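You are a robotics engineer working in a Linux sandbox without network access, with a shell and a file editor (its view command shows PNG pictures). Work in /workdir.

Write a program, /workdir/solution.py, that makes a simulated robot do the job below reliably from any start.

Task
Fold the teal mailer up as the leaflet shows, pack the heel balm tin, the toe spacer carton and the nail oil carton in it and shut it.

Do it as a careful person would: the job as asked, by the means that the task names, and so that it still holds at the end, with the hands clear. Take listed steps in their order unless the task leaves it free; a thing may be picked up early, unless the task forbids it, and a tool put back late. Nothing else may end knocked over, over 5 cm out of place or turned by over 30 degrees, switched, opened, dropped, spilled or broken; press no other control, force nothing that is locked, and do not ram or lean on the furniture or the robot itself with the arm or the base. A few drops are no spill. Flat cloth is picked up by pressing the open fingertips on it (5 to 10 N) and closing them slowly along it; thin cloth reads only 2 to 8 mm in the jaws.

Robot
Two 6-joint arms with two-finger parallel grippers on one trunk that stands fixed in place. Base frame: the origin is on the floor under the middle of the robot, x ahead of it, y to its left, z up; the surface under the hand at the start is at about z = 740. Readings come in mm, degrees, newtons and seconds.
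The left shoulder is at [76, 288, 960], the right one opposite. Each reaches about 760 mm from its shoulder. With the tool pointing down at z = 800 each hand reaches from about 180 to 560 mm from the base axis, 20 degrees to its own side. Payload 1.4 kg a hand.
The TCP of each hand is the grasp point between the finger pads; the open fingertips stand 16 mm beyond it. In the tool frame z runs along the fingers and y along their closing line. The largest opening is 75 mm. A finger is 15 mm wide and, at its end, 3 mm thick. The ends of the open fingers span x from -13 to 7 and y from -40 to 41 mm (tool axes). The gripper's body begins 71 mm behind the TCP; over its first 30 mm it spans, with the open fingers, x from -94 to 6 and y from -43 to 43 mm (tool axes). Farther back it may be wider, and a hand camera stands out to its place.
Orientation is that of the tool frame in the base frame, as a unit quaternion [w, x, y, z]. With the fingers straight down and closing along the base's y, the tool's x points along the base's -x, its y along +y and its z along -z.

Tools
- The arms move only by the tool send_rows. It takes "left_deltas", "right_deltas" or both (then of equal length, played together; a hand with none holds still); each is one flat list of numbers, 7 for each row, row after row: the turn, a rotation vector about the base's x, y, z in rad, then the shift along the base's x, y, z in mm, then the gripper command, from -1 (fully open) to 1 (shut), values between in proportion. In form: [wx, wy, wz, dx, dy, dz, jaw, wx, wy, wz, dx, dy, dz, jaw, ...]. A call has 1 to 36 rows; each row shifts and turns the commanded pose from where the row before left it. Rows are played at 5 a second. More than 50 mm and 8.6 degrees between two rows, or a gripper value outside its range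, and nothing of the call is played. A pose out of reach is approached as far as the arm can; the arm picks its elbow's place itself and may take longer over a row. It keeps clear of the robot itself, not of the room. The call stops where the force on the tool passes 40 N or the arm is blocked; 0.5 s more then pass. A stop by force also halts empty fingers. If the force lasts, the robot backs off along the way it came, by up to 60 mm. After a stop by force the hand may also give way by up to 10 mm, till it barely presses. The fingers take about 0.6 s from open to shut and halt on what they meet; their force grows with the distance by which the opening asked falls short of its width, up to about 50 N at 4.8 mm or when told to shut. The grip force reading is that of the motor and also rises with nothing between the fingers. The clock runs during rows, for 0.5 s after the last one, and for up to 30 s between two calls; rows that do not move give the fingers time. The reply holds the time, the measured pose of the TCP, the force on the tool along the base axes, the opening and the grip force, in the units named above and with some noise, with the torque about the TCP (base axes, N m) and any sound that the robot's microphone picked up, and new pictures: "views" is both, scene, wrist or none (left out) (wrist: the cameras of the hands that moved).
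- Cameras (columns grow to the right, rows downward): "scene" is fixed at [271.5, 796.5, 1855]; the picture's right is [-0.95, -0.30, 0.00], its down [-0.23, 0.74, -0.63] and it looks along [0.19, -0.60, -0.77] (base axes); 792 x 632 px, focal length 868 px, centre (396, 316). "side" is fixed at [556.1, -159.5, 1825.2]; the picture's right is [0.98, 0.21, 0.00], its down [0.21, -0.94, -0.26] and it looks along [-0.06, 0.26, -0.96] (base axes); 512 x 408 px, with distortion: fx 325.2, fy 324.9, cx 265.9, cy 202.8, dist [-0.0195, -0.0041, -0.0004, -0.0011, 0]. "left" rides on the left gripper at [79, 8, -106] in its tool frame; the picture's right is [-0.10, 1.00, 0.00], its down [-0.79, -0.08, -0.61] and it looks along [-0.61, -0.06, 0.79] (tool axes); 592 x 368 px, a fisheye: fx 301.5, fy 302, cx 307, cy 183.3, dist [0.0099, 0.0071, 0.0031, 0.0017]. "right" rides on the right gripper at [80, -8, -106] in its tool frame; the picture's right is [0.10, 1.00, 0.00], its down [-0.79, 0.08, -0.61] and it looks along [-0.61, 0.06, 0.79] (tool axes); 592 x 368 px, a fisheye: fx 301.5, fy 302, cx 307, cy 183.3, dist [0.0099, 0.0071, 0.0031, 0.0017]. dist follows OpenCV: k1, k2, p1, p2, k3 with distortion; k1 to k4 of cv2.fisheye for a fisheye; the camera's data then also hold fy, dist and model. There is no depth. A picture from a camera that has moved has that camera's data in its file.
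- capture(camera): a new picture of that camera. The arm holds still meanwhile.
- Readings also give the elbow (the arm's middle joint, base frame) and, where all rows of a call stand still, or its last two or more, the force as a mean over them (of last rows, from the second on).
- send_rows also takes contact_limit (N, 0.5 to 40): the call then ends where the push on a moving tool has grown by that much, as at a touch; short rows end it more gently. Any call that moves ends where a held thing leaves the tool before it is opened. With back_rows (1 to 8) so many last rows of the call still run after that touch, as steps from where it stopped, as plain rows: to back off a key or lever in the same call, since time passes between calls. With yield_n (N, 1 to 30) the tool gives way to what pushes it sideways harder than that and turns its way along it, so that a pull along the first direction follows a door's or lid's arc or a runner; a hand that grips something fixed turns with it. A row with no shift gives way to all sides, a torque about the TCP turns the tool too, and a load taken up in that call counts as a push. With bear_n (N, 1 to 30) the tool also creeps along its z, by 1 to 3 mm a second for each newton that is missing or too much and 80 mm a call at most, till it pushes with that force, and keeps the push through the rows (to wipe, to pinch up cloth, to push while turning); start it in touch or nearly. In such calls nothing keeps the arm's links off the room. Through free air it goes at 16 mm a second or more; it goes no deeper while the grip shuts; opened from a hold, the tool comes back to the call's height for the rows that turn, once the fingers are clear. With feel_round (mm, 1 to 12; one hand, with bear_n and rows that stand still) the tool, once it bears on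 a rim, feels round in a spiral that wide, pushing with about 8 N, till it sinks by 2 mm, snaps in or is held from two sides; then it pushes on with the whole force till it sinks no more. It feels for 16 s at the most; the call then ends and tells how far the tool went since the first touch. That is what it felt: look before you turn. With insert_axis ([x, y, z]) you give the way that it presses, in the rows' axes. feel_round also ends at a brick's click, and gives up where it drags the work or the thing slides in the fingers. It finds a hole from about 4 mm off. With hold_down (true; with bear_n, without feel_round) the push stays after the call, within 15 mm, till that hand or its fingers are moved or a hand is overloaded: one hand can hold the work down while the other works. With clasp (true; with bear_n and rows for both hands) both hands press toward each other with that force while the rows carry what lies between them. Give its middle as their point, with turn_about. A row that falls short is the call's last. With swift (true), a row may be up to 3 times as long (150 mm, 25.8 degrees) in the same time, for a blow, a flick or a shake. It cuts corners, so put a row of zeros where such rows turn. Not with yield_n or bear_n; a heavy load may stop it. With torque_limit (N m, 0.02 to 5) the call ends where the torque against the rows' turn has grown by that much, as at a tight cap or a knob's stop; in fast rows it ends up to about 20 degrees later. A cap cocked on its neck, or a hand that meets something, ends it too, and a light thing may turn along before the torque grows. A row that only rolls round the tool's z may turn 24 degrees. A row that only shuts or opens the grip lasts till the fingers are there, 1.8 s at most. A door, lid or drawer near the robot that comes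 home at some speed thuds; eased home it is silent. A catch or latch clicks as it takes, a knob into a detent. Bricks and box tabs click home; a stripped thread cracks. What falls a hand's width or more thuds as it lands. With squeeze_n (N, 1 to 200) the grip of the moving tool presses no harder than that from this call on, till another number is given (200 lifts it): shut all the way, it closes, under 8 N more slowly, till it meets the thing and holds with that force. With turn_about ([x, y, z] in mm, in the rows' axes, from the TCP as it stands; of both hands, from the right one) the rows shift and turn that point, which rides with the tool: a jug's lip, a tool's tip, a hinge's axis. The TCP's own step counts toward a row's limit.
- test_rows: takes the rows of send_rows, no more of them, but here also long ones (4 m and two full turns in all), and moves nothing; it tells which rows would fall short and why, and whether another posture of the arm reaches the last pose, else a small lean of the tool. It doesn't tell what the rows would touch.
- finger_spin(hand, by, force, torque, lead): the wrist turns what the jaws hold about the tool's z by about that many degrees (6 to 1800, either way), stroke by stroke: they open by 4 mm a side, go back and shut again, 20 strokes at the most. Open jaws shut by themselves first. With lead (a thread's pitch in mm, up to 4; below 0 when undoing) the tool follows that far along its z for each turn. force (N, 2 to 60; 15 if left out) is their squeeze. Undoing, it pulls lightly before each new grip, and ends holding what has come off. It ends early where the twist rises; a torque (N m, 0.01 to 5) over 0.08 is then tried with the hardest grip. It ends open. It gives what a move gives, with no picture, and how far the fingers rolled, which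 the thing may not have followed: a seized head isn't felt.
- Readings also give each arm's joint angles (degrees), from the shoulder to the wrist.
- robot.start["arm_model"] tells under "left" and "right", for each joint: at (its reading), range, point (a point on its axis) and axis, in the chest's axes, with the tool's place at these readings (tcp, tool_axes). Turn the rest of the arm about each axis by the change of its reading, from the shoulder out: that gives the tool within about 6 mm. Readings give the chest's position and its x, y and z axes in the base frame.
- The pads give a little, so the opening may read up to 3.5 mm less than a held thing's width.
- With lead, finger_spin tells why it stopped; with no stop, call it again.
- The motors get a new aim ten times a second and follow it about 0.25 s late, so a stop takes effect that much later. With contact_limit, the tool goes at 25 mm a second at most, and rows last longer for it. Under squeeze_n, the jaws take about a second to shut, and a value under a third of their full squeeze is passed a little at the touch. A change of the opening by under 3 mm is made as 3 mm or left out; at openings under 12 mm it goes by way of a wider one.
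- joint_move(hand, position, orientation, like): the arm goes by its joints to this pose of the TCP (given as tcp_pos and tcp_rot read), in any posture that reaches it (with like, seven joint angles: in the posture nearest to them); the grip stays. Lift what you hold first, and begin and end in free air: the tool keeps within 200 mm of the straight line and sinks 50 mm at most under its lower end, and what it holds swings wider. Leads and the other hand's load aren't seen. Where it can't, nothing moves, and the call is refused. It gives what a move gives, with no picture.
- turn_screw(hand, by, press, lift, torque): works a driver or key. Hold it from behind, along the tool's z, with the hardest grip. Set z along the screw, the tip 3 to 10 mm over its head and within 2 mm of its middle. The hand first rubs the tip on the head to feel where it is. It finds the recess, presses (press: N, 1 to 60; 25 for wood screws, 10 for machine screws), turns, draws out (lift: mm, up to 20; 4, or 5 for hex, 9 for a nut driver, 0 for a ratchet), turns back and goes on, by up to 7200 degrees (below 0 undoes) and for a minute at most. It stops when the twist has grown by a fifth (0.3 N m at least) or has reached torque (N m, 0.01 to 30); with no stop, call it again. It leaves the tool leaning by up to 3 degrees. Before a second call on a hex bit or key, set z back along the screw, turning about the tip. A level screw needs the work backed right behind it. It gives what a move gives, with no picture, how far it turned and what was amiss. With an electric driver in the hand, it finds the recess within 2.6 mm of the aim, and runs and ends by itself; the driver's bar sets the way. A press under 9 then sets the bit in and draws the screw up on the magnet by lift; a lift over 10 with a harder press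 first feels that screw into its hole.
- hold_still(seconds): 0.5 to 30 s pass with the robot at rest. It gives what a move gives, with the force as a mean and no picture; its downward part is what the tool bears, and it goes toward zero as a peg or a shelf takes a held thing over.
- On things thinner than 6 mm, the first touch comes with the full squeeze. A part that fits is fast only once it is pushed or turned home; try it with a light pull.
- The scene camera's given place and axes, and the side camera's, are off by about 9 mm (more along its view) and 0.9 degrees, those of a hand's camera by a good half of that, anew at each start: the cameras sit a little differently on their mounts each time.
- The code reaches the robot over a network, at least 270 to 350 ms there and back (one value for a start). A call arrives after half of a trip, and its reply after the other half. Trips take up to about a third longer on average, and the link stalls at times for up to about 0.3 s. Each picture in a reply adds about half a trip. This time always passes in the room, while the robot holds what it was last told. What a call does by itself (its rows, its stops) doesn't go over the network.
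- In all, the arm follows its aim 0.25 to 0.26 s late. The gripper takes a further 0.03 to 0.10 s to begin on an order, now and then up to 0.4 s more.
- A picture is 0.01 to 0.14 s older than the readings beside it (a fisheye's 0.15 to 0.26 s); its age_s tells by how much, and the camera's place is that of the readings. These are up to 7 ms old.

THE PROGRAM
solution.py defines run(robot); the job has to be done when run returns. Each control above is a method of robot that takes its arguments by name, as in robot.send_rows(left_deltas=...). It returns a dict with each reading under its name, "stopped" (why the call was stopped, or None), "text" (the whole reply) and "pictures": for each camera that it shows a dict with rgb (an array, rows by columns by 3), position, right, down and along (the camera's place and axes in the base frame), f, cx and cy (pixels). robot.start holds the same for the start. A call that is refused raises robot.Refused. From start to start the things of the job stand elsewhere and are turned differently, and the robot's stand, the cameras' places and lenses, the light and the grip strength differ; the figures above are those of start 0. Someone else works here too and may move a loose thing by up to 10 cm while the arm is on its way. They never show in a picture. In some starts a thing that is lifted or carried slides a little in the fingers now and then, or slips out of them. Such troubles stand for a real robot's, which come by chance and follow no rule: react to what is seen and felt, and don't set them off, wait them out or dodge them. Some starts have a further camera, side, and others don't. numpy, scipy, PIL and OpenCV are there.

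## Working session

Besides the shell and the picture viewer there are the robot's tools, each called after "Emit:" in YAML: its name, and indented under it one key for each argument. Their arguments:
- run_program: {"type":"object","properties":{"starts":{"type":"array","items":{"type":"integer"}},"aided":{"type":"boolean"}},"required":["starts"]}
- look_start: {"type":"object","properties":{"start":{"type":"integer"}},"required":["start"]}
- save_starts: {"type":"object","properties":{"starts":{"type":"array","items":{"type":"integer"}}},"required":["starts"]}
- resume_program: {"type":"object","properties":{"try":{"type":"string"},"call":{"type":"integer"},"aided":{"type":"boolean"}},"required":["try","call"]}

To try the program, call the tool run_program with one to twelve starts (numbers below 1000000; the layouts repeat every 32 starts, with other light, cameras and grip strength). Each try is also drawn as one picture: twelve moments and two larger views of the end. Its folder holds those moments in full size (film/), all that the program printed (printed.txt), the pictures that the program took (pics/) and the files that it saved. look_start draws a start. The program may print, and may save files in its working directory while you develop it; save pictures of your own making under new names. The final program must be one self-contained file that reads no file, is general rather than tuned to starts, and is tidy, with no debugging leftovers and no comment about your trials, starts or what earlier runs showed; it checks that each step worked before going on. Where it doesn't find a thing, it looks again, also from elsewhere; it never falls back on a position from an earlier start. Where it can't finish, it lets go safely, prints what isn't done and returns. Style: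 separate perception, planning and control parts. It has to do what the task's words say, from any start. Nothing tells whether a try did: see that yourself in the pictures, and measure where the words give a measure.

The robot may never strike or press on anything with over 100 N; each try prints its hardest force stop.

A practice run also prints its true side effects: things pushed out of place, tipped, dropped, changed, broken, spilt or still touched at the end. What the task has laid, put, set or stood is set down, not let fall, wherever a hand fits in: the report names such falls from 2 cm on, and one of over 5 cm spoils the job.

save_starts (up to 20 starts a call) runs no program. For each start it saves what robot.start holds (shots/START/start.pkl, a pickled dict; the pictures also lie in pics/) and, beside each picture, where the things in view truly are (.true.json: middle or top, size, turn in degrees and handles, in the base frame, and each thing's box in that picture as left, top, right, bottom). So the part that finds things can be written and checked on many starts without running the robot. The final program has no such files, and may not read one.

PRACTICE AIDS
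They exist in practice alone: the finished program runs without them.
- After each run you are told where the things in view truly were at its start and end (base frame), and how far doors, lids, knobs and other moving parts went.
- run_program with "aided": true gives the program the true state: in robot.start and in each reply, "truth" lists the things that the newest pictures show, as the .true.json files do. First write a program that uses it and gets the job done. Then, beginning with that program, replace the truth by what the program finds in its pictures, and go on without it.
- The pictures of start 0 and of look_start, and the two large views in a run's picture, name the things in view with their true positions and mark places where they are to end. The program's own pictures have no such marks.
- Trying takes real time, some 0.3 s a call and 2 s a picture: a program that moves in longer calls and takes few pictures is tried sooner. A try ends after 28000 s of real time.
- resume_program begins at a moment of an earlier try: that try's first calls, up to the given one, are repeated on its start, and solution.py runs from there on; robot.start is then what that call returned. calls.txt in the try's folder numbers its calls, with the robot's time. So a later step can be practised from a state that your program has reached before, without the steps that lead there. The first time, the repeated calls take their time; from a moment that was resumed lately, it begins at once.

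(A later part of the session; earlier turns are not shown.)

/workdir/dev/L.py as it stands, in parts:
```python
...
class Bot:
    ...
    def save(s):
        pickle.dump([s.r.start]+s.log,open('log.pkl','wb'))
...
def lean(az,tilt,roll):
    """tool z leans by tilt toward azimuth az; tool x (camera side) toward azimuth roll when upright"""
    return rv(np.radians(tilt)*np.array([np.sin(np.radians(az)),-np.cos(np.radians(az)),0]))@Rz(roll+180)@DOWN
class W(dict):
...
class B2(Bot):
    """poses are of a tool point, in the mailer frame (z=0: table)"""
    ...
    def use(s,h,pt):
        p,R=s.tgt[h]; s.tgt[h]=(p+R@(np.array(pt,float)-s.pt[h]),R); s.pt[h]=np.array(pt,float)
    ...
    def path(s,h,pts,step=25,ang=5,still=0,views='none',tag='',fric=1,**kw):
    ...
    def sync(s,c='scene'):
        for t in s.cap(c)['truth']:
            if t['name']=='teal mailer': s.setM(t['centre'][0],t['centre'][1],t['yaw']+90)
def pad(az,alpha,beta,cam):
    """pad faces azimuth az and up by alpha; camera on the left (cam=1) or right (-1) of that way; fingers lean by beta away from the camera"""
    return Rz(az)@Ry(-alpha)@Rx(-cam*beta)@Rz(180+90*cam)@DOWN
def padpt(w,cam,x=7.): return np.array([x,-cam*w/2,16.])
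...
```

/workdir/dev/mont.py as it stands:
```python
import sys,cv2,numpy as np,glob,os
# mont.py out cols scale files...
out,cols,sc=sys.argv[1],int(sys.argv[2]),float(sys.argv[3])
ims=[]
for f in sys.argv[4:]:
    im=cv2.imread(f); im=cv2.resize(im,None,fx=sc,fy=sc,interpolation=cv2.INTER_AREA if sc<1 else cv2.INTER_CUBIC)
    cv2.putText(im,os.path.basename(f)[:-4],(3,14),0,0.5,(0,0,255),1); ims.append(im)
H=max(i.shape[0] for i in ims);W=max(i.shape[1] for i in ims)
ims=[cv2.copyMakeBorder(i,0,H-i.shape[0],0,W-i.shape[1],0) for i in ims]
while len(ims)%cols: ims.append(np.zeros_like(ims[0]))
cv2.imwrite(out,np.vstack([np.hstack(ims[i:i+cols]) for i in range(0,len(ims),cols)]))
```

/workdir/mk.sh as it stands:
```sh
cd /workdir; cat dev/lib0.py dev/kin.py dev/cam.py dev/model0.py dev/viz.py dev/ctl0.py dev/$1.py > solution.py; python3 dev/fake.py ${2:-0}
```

Emit:
run_program:
  starts: [0]
  aided: true

```text
start 0: the program ran to its end; ended at 21 s after 6 calls; force stops 0; side effects: none; picture: runs/013_start0/film.png
truly, at the start (base frame, mm): teal mailer middle [357.0, 34.0, 741.0], turned -76.0 degrees; heel balm tin middle [579.0, -226.0, 756.0], turned 132.0 degrees; teal mailer inside top [360.0, 35.0, 743.0], turned -76.0 degrees; toe spacer carton middle [524.0, -285.0, 756.0], turned 137.0 degrees; nail oil carton middle [473.0, -340.0, 757.0], turned 142.0 degrees; teal mailer front wall middle [266.0, 12.0, 741.0], turned to 0.0 degrees (shut 90.0, open 0.0); teal mailer left outer wall middle [325.0, 165.0, 741.0], turned to 0.0 degrees (shut 90.0, open 0.0); teal mailer left front ear middle [237.0, 136.0, 741.0], turned to -0.0 degrees (shut 90.0, open 0.0); teal mailer back wall middle [447.0, 56.0, 741.0], turned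 to -0.0 degrees (shut 90.0, open 0.0); teal mailer left wall top middle [316.0, 199.0, 741.0], turned to 0.0 degrees (shut 90.0, open 0.0); teal mailer left back ear middle [415.0, 180.0, 741.0], turned to 0.0 degrees (shut 90.0, open 0.0); teal mailer left inner wall middle [308.0, 232.0, 741.0], turned to 0.0 degrees (shut 90.0, open 0.0); teal mailer right outer wall middle [389.0, -97.0, 741.0], turned to 0.0 degrees (shut 90.0, open 0.0); teal mailer right front ear middle [298.0, -111.0, 741.0], turned to -0.0 degrees (shut 90.0, open 0.0); teal mailer right inner wall middle [405.0, -164.0, 741.0], turned to 0.0 degrees (shut 90.0, open 0.0); teal mailer right back ear middle [476.0, -68.0, 741.0], turned to 0.0 degrees (shut 90.0, open 0.0)
truly, at the end (base frame, mm): teal mailer middle [354.0, 78.0, 742.0], turned -73.0 degrees; heel balm tin middle [579.0, -226.0, 756.0], turned 132.0 degrees; teal mailer inside top [358.0, 79.0, 743.0], turned -73.0 degrees; toe spacer carton middle [524.0, -285.0, 756.0], turned 137.0 degrees; nail oil carton middle [473.0, -340.0, 757.0], turned 142.0 degrees; teal mailer front wall middle [266.0, 50.0, 742.0], turned to 0.0 degrees (shut 90.0, open 0.0); teal mailer left lid wing middle [497.0, 243.0, 742.0], turned to 0.0 degrees (shut 90.0, open 0.0); teal mailer right front ear middle [305.0, -71.0, 742.0], turned to 0.0 degrees (shut 90.0, open 0.0); teal mailer right outer wall middle [395.0, -51.0, 742.0], turned to 0.0 degrees (shut 90.0, open 0.0); teal mailer lid middle [530.0, 133.0, 741.0], turned to 0.0 degrees (shut 90.0, open 0.0); teal mailer left back ear middle [404.0, 227.0, 742.0], turned to 0.0 degrees (shut 90.0, open 0.0); teal mailer tuck flap middle [614.0, 159.0, 742.0], turned to -0.0 degrees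 (shut 90.0, open 0.0); teal mailer back wall middle [443.0, 105.0, 742.0], turned to -0.0 degrees (shut 90.0, open 0.0); teal mailer right wall top middle [405.0, -84.0, 742.0], turned to 0.0 degrees (shut 90.0, open 0.0); teal mailer left front ear middle [229.0, 172.0, 742.0], turned to 0.0 degrees (shut 90.0, open 0.0); teal mailer left outer wall middle [314.0, 206.0, 742.0], turned to 0.0 degrees (shut 90.0, open 0.0)
truly, parts that move: teal mailer front wall turns from 90 (shut) to 0 (open) degrees: 0 at the start, 0 to 0 on the way, 0 at the end; teal mailer left outer wall turns from 90 (shut) to 0 (open) degrees: 0 at the start, 0 to 0 on the way, 0 at the end; teal mailer left front ear turns from 90 (shut) to 0 (open) degrees: -0 at the start, -0 to -0 on the way, 0 at the end; teal mailer back wall turns from 90 (shut) to 0 (open) degrees: -0 at the start, -0 to -0 on the way, -0 at the end; teal mailer left wall top turns from 90 (shut) to 0 (open) degrees: 0 at the start, -0.1 to 0.3 on the way, -0.1 at the end; teal mailer left back ear turns from 90 (shut) to 0 (open) degrees: 0 at the start, 0 to 0 on the way, 0 at the end; teal mailer left inner wall turns from 90 (shut) to 0 (open) degrees: 0 at the start, 0 to 0.2 on the way, 0.1 at the end; teal mailer right outer wall turns from 90 (shut) to 0 (open) degrees: 0 at the start, 0 to 0 on the way, 0 at the end
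1  l at [ 53.4 137.4   1.2] err [-0.6  2.4 -1.6] [ 0.3  0.5 -0.1] F [-0.5 -1.7 14. ] w 49.9 
2  l at [ 65.2 190.1   2.6] err [  5.4 -20.8  -0.2] [-4.5 -0.9  1.1] F [ 1.2 -5.   9.5] w 49.5 
3  l at [ 59.3 208.4  62.2] err [-0.5 -2.5 -0.6] [-0.9  0.3  1. ] F [-0.4  0.4 -1.6] w 49.9 
       M [354.0, 78.0, 742.0] 17.0 0
5  l at [238.5 115.8  40. ] err [ 0.5  0.8 -0. ] [-0.   0.1 -0. ] F [-5.5  1.5  0.3] w 59.0 
6  r at [-47.7 -19.3  28.9] err [0. 0. 0.] [0. 0. 0.] F [-0.4  0.5  2. ] w 0.0 ["right hand out of reach, approached as far as the arm can: row 25 (row 25: the arm would meet the robot's body; short by 4.0 mm and 1.0 degrees)"]
```

```bash
cd /workdir && cat > dev/e9.py <<'EOF'
def run(robot):
    b=B2(robot); h='left'; R=lean(0,0,150)
    # plain drag with a closed tip
    b.path(h,[W([0,40,45],R,j=1),W([0,40,9],step=10),W([0,40,2.8],step=3),W(F=[0,0,-10])],still=1)
    b.path(h,W([40,60,2.8],F=[4,2,-10],step=6),views='wrist')
    b.path(h,W([80,80,2.8],step=12),views='wrist')
    b.path(h,[W(F=[0,0,0]),W([80,80,50])]); b.sync(h)
    # finger friction on the card
    b.path('right',[W([0,-60,50],lean(45,30,225),j=1),W([0,-60,3],step=6),W(F=[0,0,-25])],still=1)
    b.path(h,[W([0,120,30]),W([0,120,2.8],step=5),W(F=[0,0,-10])],still=1)
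    for v in (135,150,165,180,195): b.path(h,W([0,v,2.8],step=5))
    for v in (160,145,130,115): b.path(h,W([0,v,2.8],step=5))
    b.path(h,[W(F=[0,0,0]),W([0,140,50])])
    b.path('right',[W(F=[0,0,0]),W([0,-60,60]),W([0,-200,150])]); b.sync(h)
    # one-handed lift of the front wall
    b.use(h,padpt(-75,1,0)); I=np.array([-53.7,40,2.8])
    b.path(h,[W(I+[0,0,40],pad(0,3.5,0,1),j=-1),W(I+[0,0,8],step=8),W(I,step=2),W(F=[0,0,-16])],still=1,views='wrist')
    b.path(h,W(F=[2,0,-16],j=1),still=5,squeeze_n=10,views='wrist')
    for a in (-3,-10,-18,-28): b.path(h,W(R=pad(0,a,0,1)),ang=2,views='wrist')
    b.save()
EOF
sh mk.sh e9
```

```text
       
       
dry run: calls 25 time 58
```

```bash
cd /workdir && ls && ls dev && cat mk.sh && cat dev/e9.py && cat dev/ctl0.py
```

```text
dev
last.sh
mk.sh
pics
runs
shots
solution.py
start0
tab.py
v
L.py
body.py
cam.py
ctl0.py
e1.py
e2.py
e3.py
e4.py
e5.py
e6.py
e7.py
e8.py
e9.py
fake.py
geo.py
kin.py
lib0.py
model0.py
mont.py
viz.py
cd /workdir; cat dev/lib0.py dev/kin.py dev/cam.py dev/model0.py dev/viz.py dev/ctl0.py dev/$1.py > solution.py; python3 dev/fake.py ${2:-0}
def run(robot):
    b=B2(robot); h='left'; R=lean(0,0,150)
    # plain drag with a closed tip
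    b.path(h,[W([0,40,45],R,j=1),W([0,40,9],step=10),W([0,40,2.8],step=3),W(F=[0,0,-10])],still=1)
    b.path(h,W([40,60,2.8],F=[4,2,-10],step=6),views='wrist')
    b.path(h,W([80,80,2.8],step=12),views='wrist')
    b.path(h,[W(F=[0,0,0]),W([80,80,50])]); b.sync(h)
    # finger friction on the card
    b.path('right',[W([0,-60,50],lean(45,30,225),j=1),W([0,-60,3],step=6),W(F=[0,0,-25])],still=1)
    b.path(h,[W([0,120,30]),W([0,120,2.8],step=5),W(F=[0,0,-10])],still=1)
    for v in (135,150,165,180,195): b.path(h,W([0,v,2.8],step=5))
    for v in (160,145,130,115): b.path(h,W([0,v,2.8],step=5))
    b.path(h,[W(F=[0,0,0]),W([0,140,50])])
    b.path('right',[W(F=[0,0,0]),W([0,-60,60]),W([0,-200,150])]); b.sync(h)
    # one-handed lift of the front wall
    b.use(h,padpt(-75,1,0)); I=np.array([-53.7,40,2.8])
    b.path(h,[W(I+[0,0,40],pad(0,3.5,0,1),j=-1),W(I+[0,0,8],step=8),W(I,step=2),W(F=[0,0,-16])],still=1,views='wrist')
    b.path(h,W(F=[2,0,-16],j=1),still=5,squeeze_n=10,views='wrist')
    for a in (-3,-10,-18,-28): b.path(h,W(R=pad(0,a,0,1)),ang=2,views='wrist')
    b.save()
OFF={'left':np.array([0.3,-1.1,1.9,-2.5,0.5,2.5]),'right':np.array([0.9,1.5,-2.,1.6,2.6,-3.7])}
QUIET=False
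TIP=np.array([0,0,16.])
KJ=np.array([1.1,1.1,1.3,.3,.2,.18]); DB=np.array([.3,.65,.45,.3,.4,.4])
def frame(z,x):
    z=np.array(z,float);z/=np.linalg.norm(z);x=np.array(x,float);x-=z*(x@z);x/=np.linalg.norm(x);return np.c_[x,np.cross(z,x),z]
def lean(az,tilt,roll):
    """tool z leans by tilt toward azimuth az; tool x (camera side) toward azimuth roll when upright"""
    return rv(np.radians(tilt)*np.array([np.sin(np.radians(az)),-np.cos(np.radians(az)),0]))@Rz(roll+180)@DOWN
class W(dict):
    def __init__(s,p=None,R=None,**k): dict.__init__(s,{a:b for a,b in dict(p=p,R=R,**k).items() if b is not None})
class B2(Bot):
    """poses are of a tool point, in the mailer frame (z=0: table)"""
    KEYS=('cmd','jaw','tgt','MR','Mp','ff','F','pt')
    def __init__(s,robot,M=(356.8,34.1,13.8),state=None):
        Bot.__init__(s,robot); s.setM(*M); s.states={}; s.calls=0
        s.ff={h:np.zeros(6) for h in SIDE}; s.F={h:np.zeros(3) for h in SIDE}; s.pt={h:TIP for h in SIDE}
        s.tgt={h:s.true(h) for h in SIDE}
        if state:
            for k,v in zip(s.KEYS,pickle.load(open(f'/workdir/runs/{state[0]}/states.pkl','rb'))[state[1]]): setattr(s,k,v)
            s.calls=state[1]
    def setM(s,x,y,a):
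        MR,Mp=Rz(a),np.array([x,y,740.])
        if hasattr(s,'tgt'):
            for h in SIDE: s.tgt[h]=((s.Mp+s.MR@s.tgt[h][0]-Mp)@MR,MR.T@s.MR@s.tgt[h][1]); s.F[h]=MR.T@s.MR@s.F[h]
        s.MR,s.Mp=MR,Mp
    def use(s,h,pt):
        p,R=s.tgt[h]; s.tgt[h]=(p+R@(np.array(pt,float)-s.pt[h]),R); s.pt[h]=np.array(pt,float)
    def true(s,h):
        p,R=s.meas(h); f=fk_all(h,ik(h,p,R)[0]+OFF[h]); return (f[4]+f[5]@s.pt[h]-s.Mp)@s.MR, s.MR.T@f[5]
    def toq(s,h,p,R):
        R=s.MR@R; q,m=ik(h,s.Mp+s.MR@np.array(p,float)-R@s.pt[h],R)
        q=q-OFF[h]; m=min(m,(q-QLO).min(),(QHI-q).min())
        return q
    def note(s):
        s.calls+=1; s.log.append(s.last); s.states[s.calls]=pickle.loads(pickle.dumps([getattr(s,k) for k in s.KEYS])); pickle.dump(s.states,open('states.pkl','wb'))
    def row(s,h,q,F):
        qc=q+s.ff[h]+(jac(h,q,s.pt[h])[:3].T@(s.MR@F))/KJ
        f=fk_all(h,qc); c=(f[4],f[5]); r=[*logR(c[1]@s.cmd[h][1].T),*(c[0]-s.cmd[h][0]),s.jaw[h]]; s.cmd[h]=c; return r
    def path(s,h,pts,step=25,ang=5,still=0,views='none',tag='',fric=1,**kw):
        rows=[]; pts=[pts] if isinstance(pts,dict) else pts
        for t in pts:
            p0,R0=s.tgt[h]; p1=np.array(t.get('p',p0),float); R1=t.get('R',R0); F0=s.F[h]; F1=np.array(t.get('F',F0),float)
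            j0=s.jaw[h]; j1=t.get('j',j0)
            w=logR(R1@R0.T); n=max(t.get('n',1),int(np.ceil(np.linalg.norm(p1-p0)/t.get('step',step))),int(np.ceil(np.degrees(np.linalg.norm(w))/ang)),int(np.ceil(np.linalg.norm(F1-F0)/3)))
            q0=s.toq(h,p0,R0)
            for k in range(1,n+1):
                q=s.toq(h,p0+(p1-p0)*k/n,rv(w*k/n)@R0); s.jaw[h]=j0+(j1-j0)*k/n
                s.ff[h]=np.clip(s.ff[h]+3*(q-q0),-DB,DB)*fric; q0=q
                rows.append(s.row(h,q,F0+(F1-F0)*k/n))
            s.tgt[h]=(p1,R1); s.F[h]=F1
        rows+=[[0]*6+[s.jaw[h]]]*still
        return s.send(h,rows,views,tag,**kw)
    def send(s,h,rows,views='none',tag='',**kw):
        for i in range(0,len(rows),36):
            s.last=s.r.send_rows(**{h+'_deltas':[float(x) for r in rows[i:i+36] for x in r]},views=views if i+36>=len(rows) else 'none',**kw)
            extra=[l for l in s.last['text'].split('\n') if not l.startswith(('left_','right_','chest','time_s','left joints','right joints'))]
            if s.last['stopped'] or any('reach' in l for l in extra):
                s.cmd[h]=s.meas(h); s.tgt[h]=s.true(h); s.F[h]=np.zeros(3); s.note(); s.say(h,tag,extra); s.save(); raise SystemExit
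            s.note()
        s.say(h,tag,extra); return s.last
    def settle(s,h,tol=.8,n=3):
        for i in range(n):
            if np.linalg.norm(s.true(h)[0]-s.tgt[h][0])<tol: break
            q=s.toq(h,*s.tgt[h]); e=q-ik(h,*s.meas(h))[0]
            s.ff[h]=np.where(abs(e)<.06,s.ff[h]*.5,np.where(e*s.ff[h]>0.3*DB*abs(e),s.ff[h]+e*.8,np.sign(e)*DB))
            s.send(h,[s.row(h,q,s.F[h])],tag='settle')
    def say(s,h,tag='',extra=''):
        if QUIET: return
        p,R=s.true(h); L=s.last
        print(s.calls,tag,h[0],'at',p,'err',p-s.tgt[h][0],np.degrees(logR(R@s.tgt[h][1].T)),'F',np.array(L[h+'_force'])@s.MR,'w',L[h+'_width'],extra or '')
        if L.get('truth') and L.get('pictures'): s.tr(L)
    def tr(s,L):
        o=[]
        for t in L['truth']:
            if t['name']=='teal mailer': o.append(f"M {t['centre']} {t['yaw']+90} {t['tilt']}")
            if abs(t.get('now',0))>0.6: o.append(f"{t['name'][12:]}={t['now']:.0f}")
        print('      ',', '.join(o))
    def cap(s,c):
        r=s.r.capture(camera=c); last=s.last; s.last=r; s.note(); s.last=last; s.tr(r); return r
    def wait(s,t,h='left'):
        s.last=s.r.hold_still(seconds=t); s.note(); s.say(h,'wait')
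    def sync(s,c='scene'):
        for t in s.cap(c)['truth']:
            if t['name']=='teal mailer': s.setM(t['centre'][0],t['centre'][1],t['yaw']+90)
def pad(az,alpha,beta,cam):
    """pad faces azimuth az and up by alpha; camera on the left (cam=1) or right (-1) of that way; fingers lean by beta away from the camera"""
    return Rz(az)@Ry(-alpha)@Rx(-cam*beta)@Rz(180+90*cam)@DOWN
def padpt(w,cam,x=7.): return np.array([x,-cam*w/2,16.])
def jw(w): return 1-w/37.5
```

Emit:
run_program:
  starts: [0]
  aided: true

```text
start 0: the program ran to its end; ended at 60 s after 25 calls; force stops 0; side effects: parcel front is still touched; picture: runs/014_start0/film.png
truly, at the start (base frame, mm): teal mailer middle [357.0, 34.0, 741.0], turned -76.0 degrees; heel balm tin middle [579.0, -226.0, 756.0], turned 132.0 degrees; teal mailer inside top [360.0, 35.0, 743.0], turned -76.0 degrees; toe spacer carton middle [524.0, -285.0, 756.0], turned 137.0 degrees; nail oil carton middle [473.0, -340.0, 757.0], turned 142.0 degrees; teal mailer front wall middle [266.0, 12.0, 741.0], turned to 0.0 degrees (shut 90.0, open 0.0); teal mailer left outer wall middle [325.0, 165.0, 741.0], turned to 0.0 degrees (shut 90.0, open 0.0); teal mailer left front ear middle [237.0, 136.0, 741.0], turned to -0.0 degrees (shut 90.0, open 0.0); teal mailer back wall middle [447.0, 56.0, 741.0], turned to -0.0 degrees (shut 90.0, open 0.0); teal mailer left wall top middle [316.0, 199.0, 741.0], turned to 0.0 degrees (shut 90.0, open 0.0); teal mailer left back ear middle [415.0, 180.0, 741.0], turned to 0.0 degrees (shut 90.0, open 0.0); teal mailer left inner wall middle [308.0, 232.0, 741.0], turned to 0.0 degrees (shut 90.0, open 0.0); teal mailer right outer wall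 middle [389.0, -97.0, 741.0], turned to 0.0 degrees (shut 90.0, open 0.0); teal mailer right front ear middle [298.0, -111.0, 741.0], turned to -0.0 degrees (shut 90.0, open 0.0); teal mailer right inner wall middle [405.0, -164.0, 741.0], turned to 0.0 degrees (shut 90.0, open 0.0); teal mailer right back ear middle [476.0, -68.0, 741.0], turned to 0.0 degrees (shut 90.0, open 0.0)
truly, at the end (base frame, mm): teal mailer middle [399.0, 83.0, 741.0], turned -80.0 degrees; heel balm tin middle [579.0, -226.0, 756.0], turned 132.0 degrees; teal mailer inside top [403.0, 83.0, 743.0], turned -80.0 degrees; toe spacer carton middle [524.0, -285.0, 756.0], turned 137.0 degrees; nail oil carton middle [473.0, -340.0, 757.0], turned 142.0 degrees; teal mailer front wall middle [312.0, 68.0, 757.0], turned to 30.1 degrees (shut 90.0, open 0.0); teal mailer left front ear middle [291.0, 194.0, 757.0], turned to 0.0 degrees (shut 90.0, open 0.0); teal mailer left outer wall middle [377.0, 216.0, 742.0], turned to 0.0 degrees (shut 90.0, open 0.0); teal mailer left wall top middle [371.0, 250.0, 742.0], turned to 0.2 degrees (shut 90.0, open 0.0); teal mailer right inner wall middle [433.0, -119.0, 742.0], turned to -0.0 degrees (shut 90.0, open 0.0); teal mailer right wall top middle [427.0, -85.0, 742.0], turned to -0.0 degrees (shut 90.0, open 0.0); teal mailer right front ear middle [334.0, -57.0, 757.0], turned to 0.0 degrees (shut 90.0, open 0.0); teal mailer right outer wall middle [421.0, -50.0, 742.0], turned to 0.0 degrees (shut 90.0, open 0.0); teal mailer left inner wall middle [365.0, 284.0, 742.0], turned to -0.0 degrees (shut 90.0, open 0.0); teal mailer back wall middle [491.0, 98.0, 742.0], turned to 0.0 degrees (shut 90.0, open 0.0); teal mailer left back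 ear middle [468.0, 224.0, 742.0], turned to 0.0 degrees (shut 90.0, open 0.0)
truly, parts that move: teal mailer front wall turns from 90 (shut) to 0 (open) degrees: 0 at the start, 0 to 30.1 on the way, 30.1 at the end; teal mailer left outer wall turns from 90 (shut) to 0 (open) degrees: 0 at the start, 0 to 0 on the way, 0 at the end; teal mailer left front ear turns from 90 (shut) to 0 (open) degrees: -0 at the start, -0 to -0 on the way, 0 at the end; teal mailer back wall turns from 90 (shut) to 0 (open) degrees: -0 at the start, -0 to -0 on the way, 0 at the end; teal mailer left wall top turns from 90 (shut) to 0 (open) degrees: 0 at the start, 0 to 0.2 on the way, 0.2 at the end; teal mailer left back ear turns from 90 (shut) to 0 (open) degrees: 0 at the start, 0 to 0 on the way, 0 at the end; teal mailer left inner wall turns from 90 (shut) to 0 (open) degrees: 0 at the start, 0 to 0 on the way, -0 at the end; teal mailer right outer wall turns from 90 (shut) to 0 (open) degrees: 0 at the start, 0 to 0 on the way, 0 at the end
.1] F [-0.9  0.3 13.6] w 0.0 
2  l at [33.9 62.8  2.4] err [-6.1  2.8 -0.4] [0.1 2.6 0.2] F [-6.7 -1.4 11.9] w 0.0 
       M [378.0, 58.0, 741.0] 12.0 0
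3  l at [69.4 83.3  2. ] err [-10.6   3.3  -0.8] [-0.1  2.9  0. ] F [-6.9 -0.9 10.8] w 0.0 
       M [401.0, 82.0, 741.0] 9.0 0
4  l at [79.4 79.1 49.1] err [-0.6 -0.9 -0.9] [-0.8  0.4 -0.1] F [ 0.3  0.2 -1. ] w 0.0 
       M [402.0, 83.0, 741.0] 9.0 0
6  r at [ -9.9 -64.   -8.8] err [ -9.9  -4.  -11.8] [-1.7  1.3  0.5] F [-2.1 -2.3 34.5] w 0.0 
7  l at [ -1.5 120.    1.1] err [-1.5 -0.  -1.7] [-0.3  0.7  0.1] F [ 0.2  0.3 13.8] w 0.0 
8  l at [ -1.  121.3   1.3] err [ -1.  -13.7  -1.5] [-2.7  0.4  0.2] F [ 1.6 -2.8  9.1] w 0.0 
9  l at [ -0.9 122.7   0.9] err [ -0.9 -27.3  -1.9] [-5.7  0.8  0.3] F [ 0.8 -6.2  7.2] w 0.0 
10  l at [  0.4 133.4   1.2] err [  0.4 -31.6  -1.6] [-6.8  0.5  0.6] F [ 1.6 -6.5  8.1] w 0.0 
11  l at [  1.3 146.3   1.1] err [  1.3 -33.7  -1.7] [-7.7  0.3  0.7] F [ 1.8 -5.9  7.7] w 0.0 
12  l at [  2.2 162.3   1.2] err [  2.2 -32.7  -1.6] [-7.5  0.   0.7] F [-0.5 -6.2  8.1] w 0.0 
13  l at [  1.6 159.9   1.1] err [ 1.6 -0.1 -1.7] [-0.1  0.   0.2] F [-0.2  1.4 11.5] w 0.0 
14  l at [  1.3 158.7   1.2] err [ 1.3 13.7 -1.6] [2.7 0.  0.1] F [-1.   3.8 11.2] w 0.0 
15  l at [  1.5 158.1   1. ] err [ 1.5 28.1 -1.8] [6. 0. 0.] F [ 0.1  6.3 10.8] w 0.0 
16  l at [ -0.2 152.    1.6] err [-0.2 37.  -1.2] [ 8.5 -0.1 -0.3] F [ 1.4  7.  11. ] w 0.0 
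17  l at [ -0.6 142.9  46.8] err [-0.6  2.9 -3.2] [ 0.5  0.1 -0.1] F [ 2.4 -2.1 -2.4] w 0.0 
18  r at [  -0.8 -202.1  148.3] err [-0.8 -2.1 -1.7] [-0.1  0.3 -0.1] F [ 0.5  0.9 -3.3] w 0.0 
       M [402.0, 83.0, 741.0] 9.0 0
20  l at [-58.8  40.5   2.2] err [-5.1  0.5 -0.6] [ 0.   2.  -0.8] F [ 3.8  0.2 22.7] w 74.4 
       M [402.0, 83.0, 741.0] 9.0 0
21  l at [-59.2  41.    2. ] err [-5.5  1.  -0.8] [ 0.4  2.1 -0.8] F [-1.6 -0.6 21.5] w 63.1 
       M [398.0, 83.0, 742.0] 10.0 0
22  l at [-58.9  40.9   1.6] err [-5.2  0.9 -1.2] [ 1.3  1.1 -0.8] F [-4.3 -0.1 18.3] w 62.9 
       M [398.0, 83.0, 742.0] 10.0 0, front wall=6
23  l at [-59.2  41.1   0.8] err [-5.5  1.1 -2. ] [ 0.9  1.7 -0.8] F [-5. -1. 18.] w 60.3 
       M [399.0, 83.0, 741.0] 10.0 0, front wall=12
24  l at [-58.9  40.9   0.5] err [-5.2  0.9 -2.3] [ 0.3  1.7 -0.8] F [-4.1 -1.1 16.1] w 60.3 
       M [399.0, 83.0, 741.0] 10.0 0, front wall=20
25  l at [-58.7  42.    0.5] err [-5.   2.  -2.3] [ 0.7  1.2 -0.1] F [-2.9 -1.7 16.7] w 59.4 
       M [399.0, 83.0, 741.0] 10.0 0, front wall=30
```

```bash
cd /workdir && ls runs/014_start0/pics && python3 dev/mont.py v/m.png 3 1 $(ls runs/014_start0/pics/*left*.png | tail -6) && cat dev/viz.py dev/model0.py dev/kin.py dev/lib0.py
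```

```text
000_left.json
000_left.png
000_right.json
000_right.png
000_scene.json
000_scene.png
000_side.json
000_side.png
002_left.json
002_left.png
004_left.json
004_left.png
006_left.json
006_left.png
025_left.json
025_left.png
026_left.json
026_left.png
028_left.json
028_left.png
029_left.json
029_left.png
030_left.json
030_left.png
032_left.json
032_left.png
033_left.json
033_left.png
def poses(ang):
    """panel -> (R,p) in the mailer frame (z=0: table)"""
    P={'base':(np.eye(3),np.array([0,0,T/2]))}
    for n,d in PAN.items():
        if d['parent']:
            R,p=P[d['parent']]; Q=rv(d['ax']*np.radians(ang.get(n,0.))); P[n]=(R@Q,p+R@(d['pt']-Q@d['pt']))
    return P
def box_pts(x,y,z): return [(a,b,c) for a in x for b in y for c in z]
def hand_parts(w):
    parts=[]
    lv=((16,-6,3),(0,-20,7),(-20,-48,14),(-30,-62,18),(-45,-94,24),(-62,-94,24))
    for s in (1,-1):
        for (z0,x0,t0),(z1,x1,t1) in zip(lv,lv[1:]):
            parts.append(box_pts((x0,7),(s*w/2,s*(w/2+t0)),(z0,))+box_pts((x1,7),(s*w/2,s*(w/2+t1)),(z1,)))
    parts.append(box_pts((-94,6),(-43,43),(-62,-85)))
    parts.append([(-44+33*np.cos(a),33*np.sin(a),z) for a in np.arange(8)*np.pi/4 for z in (-85,-200)])
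    parts.append(box_pts((-15,),(-6,6),(-128,-140))+box_pts((75,),(-6,6),(-108,-120)))
    parts.append(box_pts((70,95),(-18,18),(-98,-124)))
    return [np.array(p,float) for p in parts]
def hand_cloud(w):
    o=[]
    for i,P in enumerate(hand_parts(w)):
        for a in range(len(P)):
            for b in range(a):
                n=max(2,int(np.linalg.norm(P[a]-P[b])/7)); o.append(P[a]+(P[b]-P[a])*np.linspace(0,1,n)[:,None])
    o=np.vstack(o); return np.unique((o/2).round()*2,axis=0)
def poly_dist(poly,X):
    a=poly[:,:2]; d=np.roll(a,-1,0)-a; r=X[:,None,:2]-a
    t=np.clip((r*d).sum(2)/(d*d).sum(1),0,1); e=np.linalg.norm(r-t[...,None]*d,axis=2).min(1)
    return np.hypot(np.where(inside(poly,X),0,e),X[:,2])-T/2
def clearance(X,ang):
    return {n:poly_dist(PAN[n]['poly'],(X-p)@R).min() for n,(R,p) in poses(ang).items()}
def draw(ang,hands,az,el,size=(330,300),k=.75,ctr=(0,0,70),label=''):
    """hands: list of (tcp,R,width) in the mailer frame; looks toward azimuth az from elevation el"""
    f=Rz(az)@Ry(el)@[1,0,0]; r=Rz(az)@[0,-1,0]; d=np.cross(f,r); im=np.full((size[1],size[0],3),255,np.uint8)
    pr=lambda X:np.round((np.c_[(X-ctr)@r,(X-ctr)@d]*k+np.array(size)/2)*8).astype(np.int32)
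    it=[]
    for n,(R,p) in poses(ang).items():
        X=PAN[n]['poly']@R.T+p; it.append(((X@f).mean()+(1000 if X[:,2].max()<3 else 0),pr(X),(90,200,190)))
    for (p,R,w),col in zip(hands,((230,90,90),(110,110,240))):
        for P in hand_parts(w):
            X=P@R.T+p; it.append(((X@f).mean(),cv2.convexHull(pr(X))[:,0],col))
    for _,poly,col in sorted(it,key=lambda t:-t[0]):
        ov=im.copy(); cv2.fillPoly(ov,[poly],col,cv2.LINE_AA,3); im=cv2.addWeighted(im,.4,ov,.6,0); cv2.polylines(im,[poly],True,(40,40,40),1,cv2.LINE_AA,3)
    cv2.putText(im,label,(2,12),0,.42,(0,0,0),1); return im
T=2.8
def mirror(poly): return [(u,-v) for u,v in poly[::-1]]
def build():
    P={}
    def add(n,par,pt,ax,poly): P[n]=dict(name=n,parent=par,pt=np.array([*pt,0.]),ax=np.array([*ax,0.]),poly=np.array([(u,v,0.) for u,v in poly]))
    add('base',None,(0,0),(0,1),[(-61.5,-103),(61.5,-103),(61.5,103),(-61.5,103)])
    notch=[(-124.7+10*np.sin(a),10*np.cos(a)) for a in np.linspace(0,np.pi,7)]
    add('front','base',(-61.5,0),(0,1),[(-124.7,-99.8),(-61.5,-99.8),(-61.5,99.8),(-124.7,99.8)]+notch)
    add('back','base',(61.5,0),(0,-1),[(61.5,-99.8),(124.7,-99.8),(124.7,99.8),(61.5,99.8)])
    add('lid','back',(124.7,0),(0,-1),[(124.7,-91.8),(244,-91.8),(244,91.8),(124.7,91.8)])
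    arc=[(283+18*np.cos(a),69.5+18*np.sin(a)) for a in np.linspace(0,np.pi/2,4)]
    add('tuck','lid',(244,0),(0,-1),[(244,-87.5)]+mirror(arc)+arc+[(244,87.5)])
    ear=[(64.5,99.8),(122.7,99.8),(120.5,134),(106.5,158),(68,158),(64.5,154)]
    for s,sd in ((1,'L'),(-1,'R')):
        m=(lambda p:p) if s>0 else mirror
        add('fe'+sd,'front',(0,s*99.8),(s,0),m([(-u,v) for u,v in ear[::-1]]))
        add('be'+sd,'back',(0,s*99.8),(s,0),m(ear))
        add('out'+sd,'base',(0,s*103),(s,0),m([(-62.5,103),(62.5,103),(62.5,166.4),(-62.5,166.4)]))
        add('top'+sd,'out'+sd,(0,s*166.4),(s,0),m([(-58.5,166.4),(58.5,166.4),(58.5,173.1),(-58.5,173.1)]))
        add('in'+sd,'top'+sd,(0,s*173.1),(s,0),m([(-58.5,173.1),(58.5,173.1),(55.5,234.7),(-55.5,234.7)]))
        add('wing'+sd,'lid',(0,s*91.8),(s,0),m([(128,91.8),(236,91.8),(218,146.5),(178,146.5),(158,134),(140,119),(130,104)]))
    return P
PAN=build()
def inside(poly,pts):
    x,y=pts[...,0],pts[...,1]; r=np.zeros(x.shape,bool)
    for a,b in zip(poly,np.roll(poly,-1,0)):
        if a[1]!=b[1]: r^=((a[1]>y)!=(b[1]>y))&(x<a[0]+(y-a[1])*(b[0]-a[0])/(b[1]-a[1]))
    return r
def flat_outline(step=6):
    pts=[];nrm=[];tag=[]
    for n,p in PAN.items():
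        for k,(a,b) in enumerate(zip(p['poly'],np.roll(p['poly'],-1,0))):
            d=b-a;l=np.linalg.norm(d);m=max(1,int(l/step));nn=np.array([d[1],-d[0],0])/l
            for t in (np.arange(m)+.5)/m:
                x=a+t*d
                if not any(inside(q['poly'],np.array([x+nn*1,x+nn*7])).any() for q in PAN.values()): pts.append(x);nrm.append(nn);tag.append((n,k))
    return np.array(pts),np.array(nrm),tag
OUT,OUTN,OUTT=flat_outline()
def teal(rgb):
    f=cv2.GaussianBlur(rgb.astype(np.float32),(0,0),0.7)
    return (np.minimum(f[...,1],f[...,2]*1.1)-f[...,0])/(f[...,1]+10)
def samp(im,uv): return cv2.remap(im,uv[...,0].astype(np.float32),uv[...,1].astype(np.float32),cv2.INTER_LINEAR,borderValue=np.nan)
def fit_flat(c,R,p,ranges=(25,15,8,4,3,3)):
    """R,p: mailer frame in camera's world. refine by 6 dof"""
    red=c.rgb[...,0].astype(np.float32); te=teal(c.rgb)
    for w in ranges:
        cp=(c.pos-p)@R
        X=OUT.copy(); X[:,2]=np.where(((cp-OUT)*OUTN).sum(1)>0,-T/2,T/2)
        W=X@R.T+p; uv=c.proj(W); tg=c.proj(W+np.cross([0,0,1],OUTN)@R.T)-uv; n=np.c_[tg[:,1],-tg[:,0]]; n/=np.linalg.norm(n,axis=1)[:,None]
        n*=np.sign(((c.proj(W+OUTN@R.T)-uv)*n).sum(1))[:,None]
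        s=np.arange(-w-4,w+4.1,.5); g=uv[:,None]+s[None,:,None]*n[:,None]
        r=samp(red,g); t=samp(te,g)
        ok=(t[:,:-16]>.25)&(t[:,16:]<.12)&(r[:,16:]>r[:,:-16]+40)
        sc=np.nan_to_num((r[:,10:-6]-r[:,6:-10])*ok)*np.exp(-.5*(s[8:-8]/w)**2)
        j=sc.argmax(1); good=sc.max(1)>12; I=np.arange(len(j))
        seg=np.nan_to_num(r[I[:,None],j[:,None]+8+np.arange(-5,6)]); d=np.maximum(np.diff(seg,axis=1),0)**2
        off=s[j+8]+.5*(d*np.arange(-4.5,5)).sum(1)/(d.sum(1)+1e-6)
        tgt=uv+off[:,None]*n
        for it in range(3):
            def res(x): return ((c.proj(X[good]@(rv(x[:3]/100)@R).T+p+x[3:])-tgt[good])*n[good]).sum(1)
            r0=res(np.zeros(6)); J=np.array([res(e*.01)-r0 for e in np.eye(6)]).T/.01
            wt=1/(1+(r0/max(.6,w/5))**2)
            x=-np.linalg.solve(J.T@(J*wt[:,None])+1e-2*np.eye(6),J.T@(wt*r0)); R=rv(x[:3]/100)@R; p=p+x[3:]
    mm=r0/np.abs(((c.proj(X[good]@R.T+p+OUTN[good]@R.T)-c.proj(X[good]@R.T+p))*n[good]).sum(1))
    return R,p,good,r0,mm
SIDE={'left':1.,'right':-1.}
QLO=np.array([-148,-88,2,-88,2,-118.]); QHI=np.array([173,118,175,88,178,118.])
L1,L2,L3,BEND,TOOL=264.0,252.3,73.9,13.76,np.array([44.,0,166.3])
def fk_all(h,q):
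    """q: six joint angles (deg). Returns shoulder, elbow, wrist, wrist centre, tcp, R."""
    s=SIDE[h]; A=Rz(-s*q[0]); sh=np.array([60,300*s,960.])+A@[20,0,0]
    el=sh+A@Ry(q[1])@[0,0,L1]; wr=el+A@Ry(q[1]+q[2]-BEND)@[0,0,L2]
    P=A@Ry(q[1]+q[2]+q[3]); W=wr+P@[0,0,L3]
    R=P@Rx(s*(90-q[4]))@Rz(-s*q[5])
    return sh,el,wr,W,W+R@TOOL,R
def ik(h,p,R):
    s=SIDE[h]; W=np.asarray(p,float)-R@TOOL; d=W-[60,300*s,960.]
    a=np.degrees(np.arctan2(d[1],d[0])); M=Rz(-a)@R
    pit=np.degrees(np.arctan2(M[0,2],M[2,2]))
    if pit<-30: pit+=360
    yaw=np.degrees(np.arcsin(np.clip(-M[1,2],-1,1)))
    N=Rx(-yaw)@Ry(-pit)@M; roll=np.degrees(np.arctan2(N[1,0],N[0,0]))
    r=np.hypot(d[0],d[1])-20-L3*np.sin(np.radians(pit)); z=d[2]-L3*np.cos(np.radians(pit))
    D=np.hypot(r,z); c=(D*D-L1*L1-L2*L2)/(2*L1*L2)
    e=np.degrees(np.arccos(np.clip(c,-1,1)))
    q2=np.degrees(np.arctan2(r,z)-np.arctan2(L2*np.sin(np.radians(e)),L1+L2*np.cos(np.radians(e))))
    q=np.array([-s*a,q2,e+BEND,pit-q2-e-BEND,90-s*yaw,-s*roll])
    m=min((q-QLO).min(),(QHI-q).min(),(L1+L2-D)*0.5)
    return q,m
def q6(r,h):
    q=r[h+'_joint angles']; return np.array(q[:2]+q[3:])
def jac(h,q,pt=np.zeros(3)):
    f=fk_all(h,q); p=f[4]+f[5]@pt; J=[]
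    for e in np.eye(6):
        g=fk_all(h,q+e*.01); J.append(np.r_[(g[4]+g[5]@pt-p)/1000,logR(g[5]@f[5].T)]/np.radians(.01))
    return np.array(J).T
import numpy as np, cv2, pickle, json
from scipy.spatial.transform import Rotation as Rot
np.set_printoptions(precision=1, suppress=True, linewidth=200)
def q2R(q): return Rot.from_quat([q[1],q[2],q[3],q[0]]).as_matrix()
def R2q(R):
    q=Rot.from_matrix(R).as_quat(); return [q[3],q[0],q[1],q[2]]
def rv(v): return Rot.from_rotvec(v).as_matrix()
def logR(R): return Rot.from_matrix(R).as_rotvec()
def Rx(d): return rv([np.radians(d),0,0])
def Ry(d): return rv([0,np.radians(d),0])
def Rz(d): return rv([0,0,np.radians(d)])
DOWN=np.diag([-1.,1,-1])
class Bot:
    def __init__(s,robot):
        s.r=robot; s.last=robot.start; s.n=0; s.log=[]
        s.cmd={h:s.meas(h) for h in ('left','right')}
        s.jaw={h:1-2*s.last[h+'_width']/75 for h in ('left','right')}
    def meas(s,h): return np.array(s.last[h+'_tcp_pos'],float), q2R(s.last[h+'_tcp_rot'])
    def show(s,tag=''):
        L=s.last
        print(tag,'t',L['time_s'],'stop',L['stopped'])
        for h in ('left','right'):
            if h+'_tcp_pos' not in L: continue
            p,R=s.meas(h)
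            print('   ',h,p,'err',p-s.cmd[h][0],np.degrees(logR(R@s.cmd[h][1].T)),'F',L[h+'_force'],'w',L[h+'_width'],'q',L[h+'_joint angles'])
    def go(s,left=None,right=None,step=30,ang=7,still=0,views='none',**kw):
        T={h:t for h,t in (('left',left),('right',right)) if t is not None}
        n=1
        for h,t in T.items():
            n=max(n,int(np.ceil(np.linalg.norm(np.array(t[0])-s.cmd[h][0])/step)),int(np.ceil(np.degrees(np.linalg.norm(logR(t[1]@s.cmd[h][1].T)))/ang)))
        a={}
        for h,t in T.items():
            if len(t)>2: s.jaw[h]=t[2]
            row=list(logR(t[1]@s.cmd[h][1].T)/n)+list((np.array(t[0])-s.cmd[h][0])/n)+[float(np.clip(s.jaw[h],-1,1))]
            a[h+'_deltas']=[float(x) for x in row*n+([0]*6+[row[6]])*still]
            s.cmd[h]=(np.array(t[0],float),t[1])
        s.last=s.r.send_rows(views=views,**a,**kw)
        s.log.append(s.last)
        return s.last
    def cap(s,c):
        r=s.r.capture(camera=c); s.log.append(r); return r
    def save(s):
        pickle.dump([s.r.start]+s.log,open('log.pkl','wb'))
```

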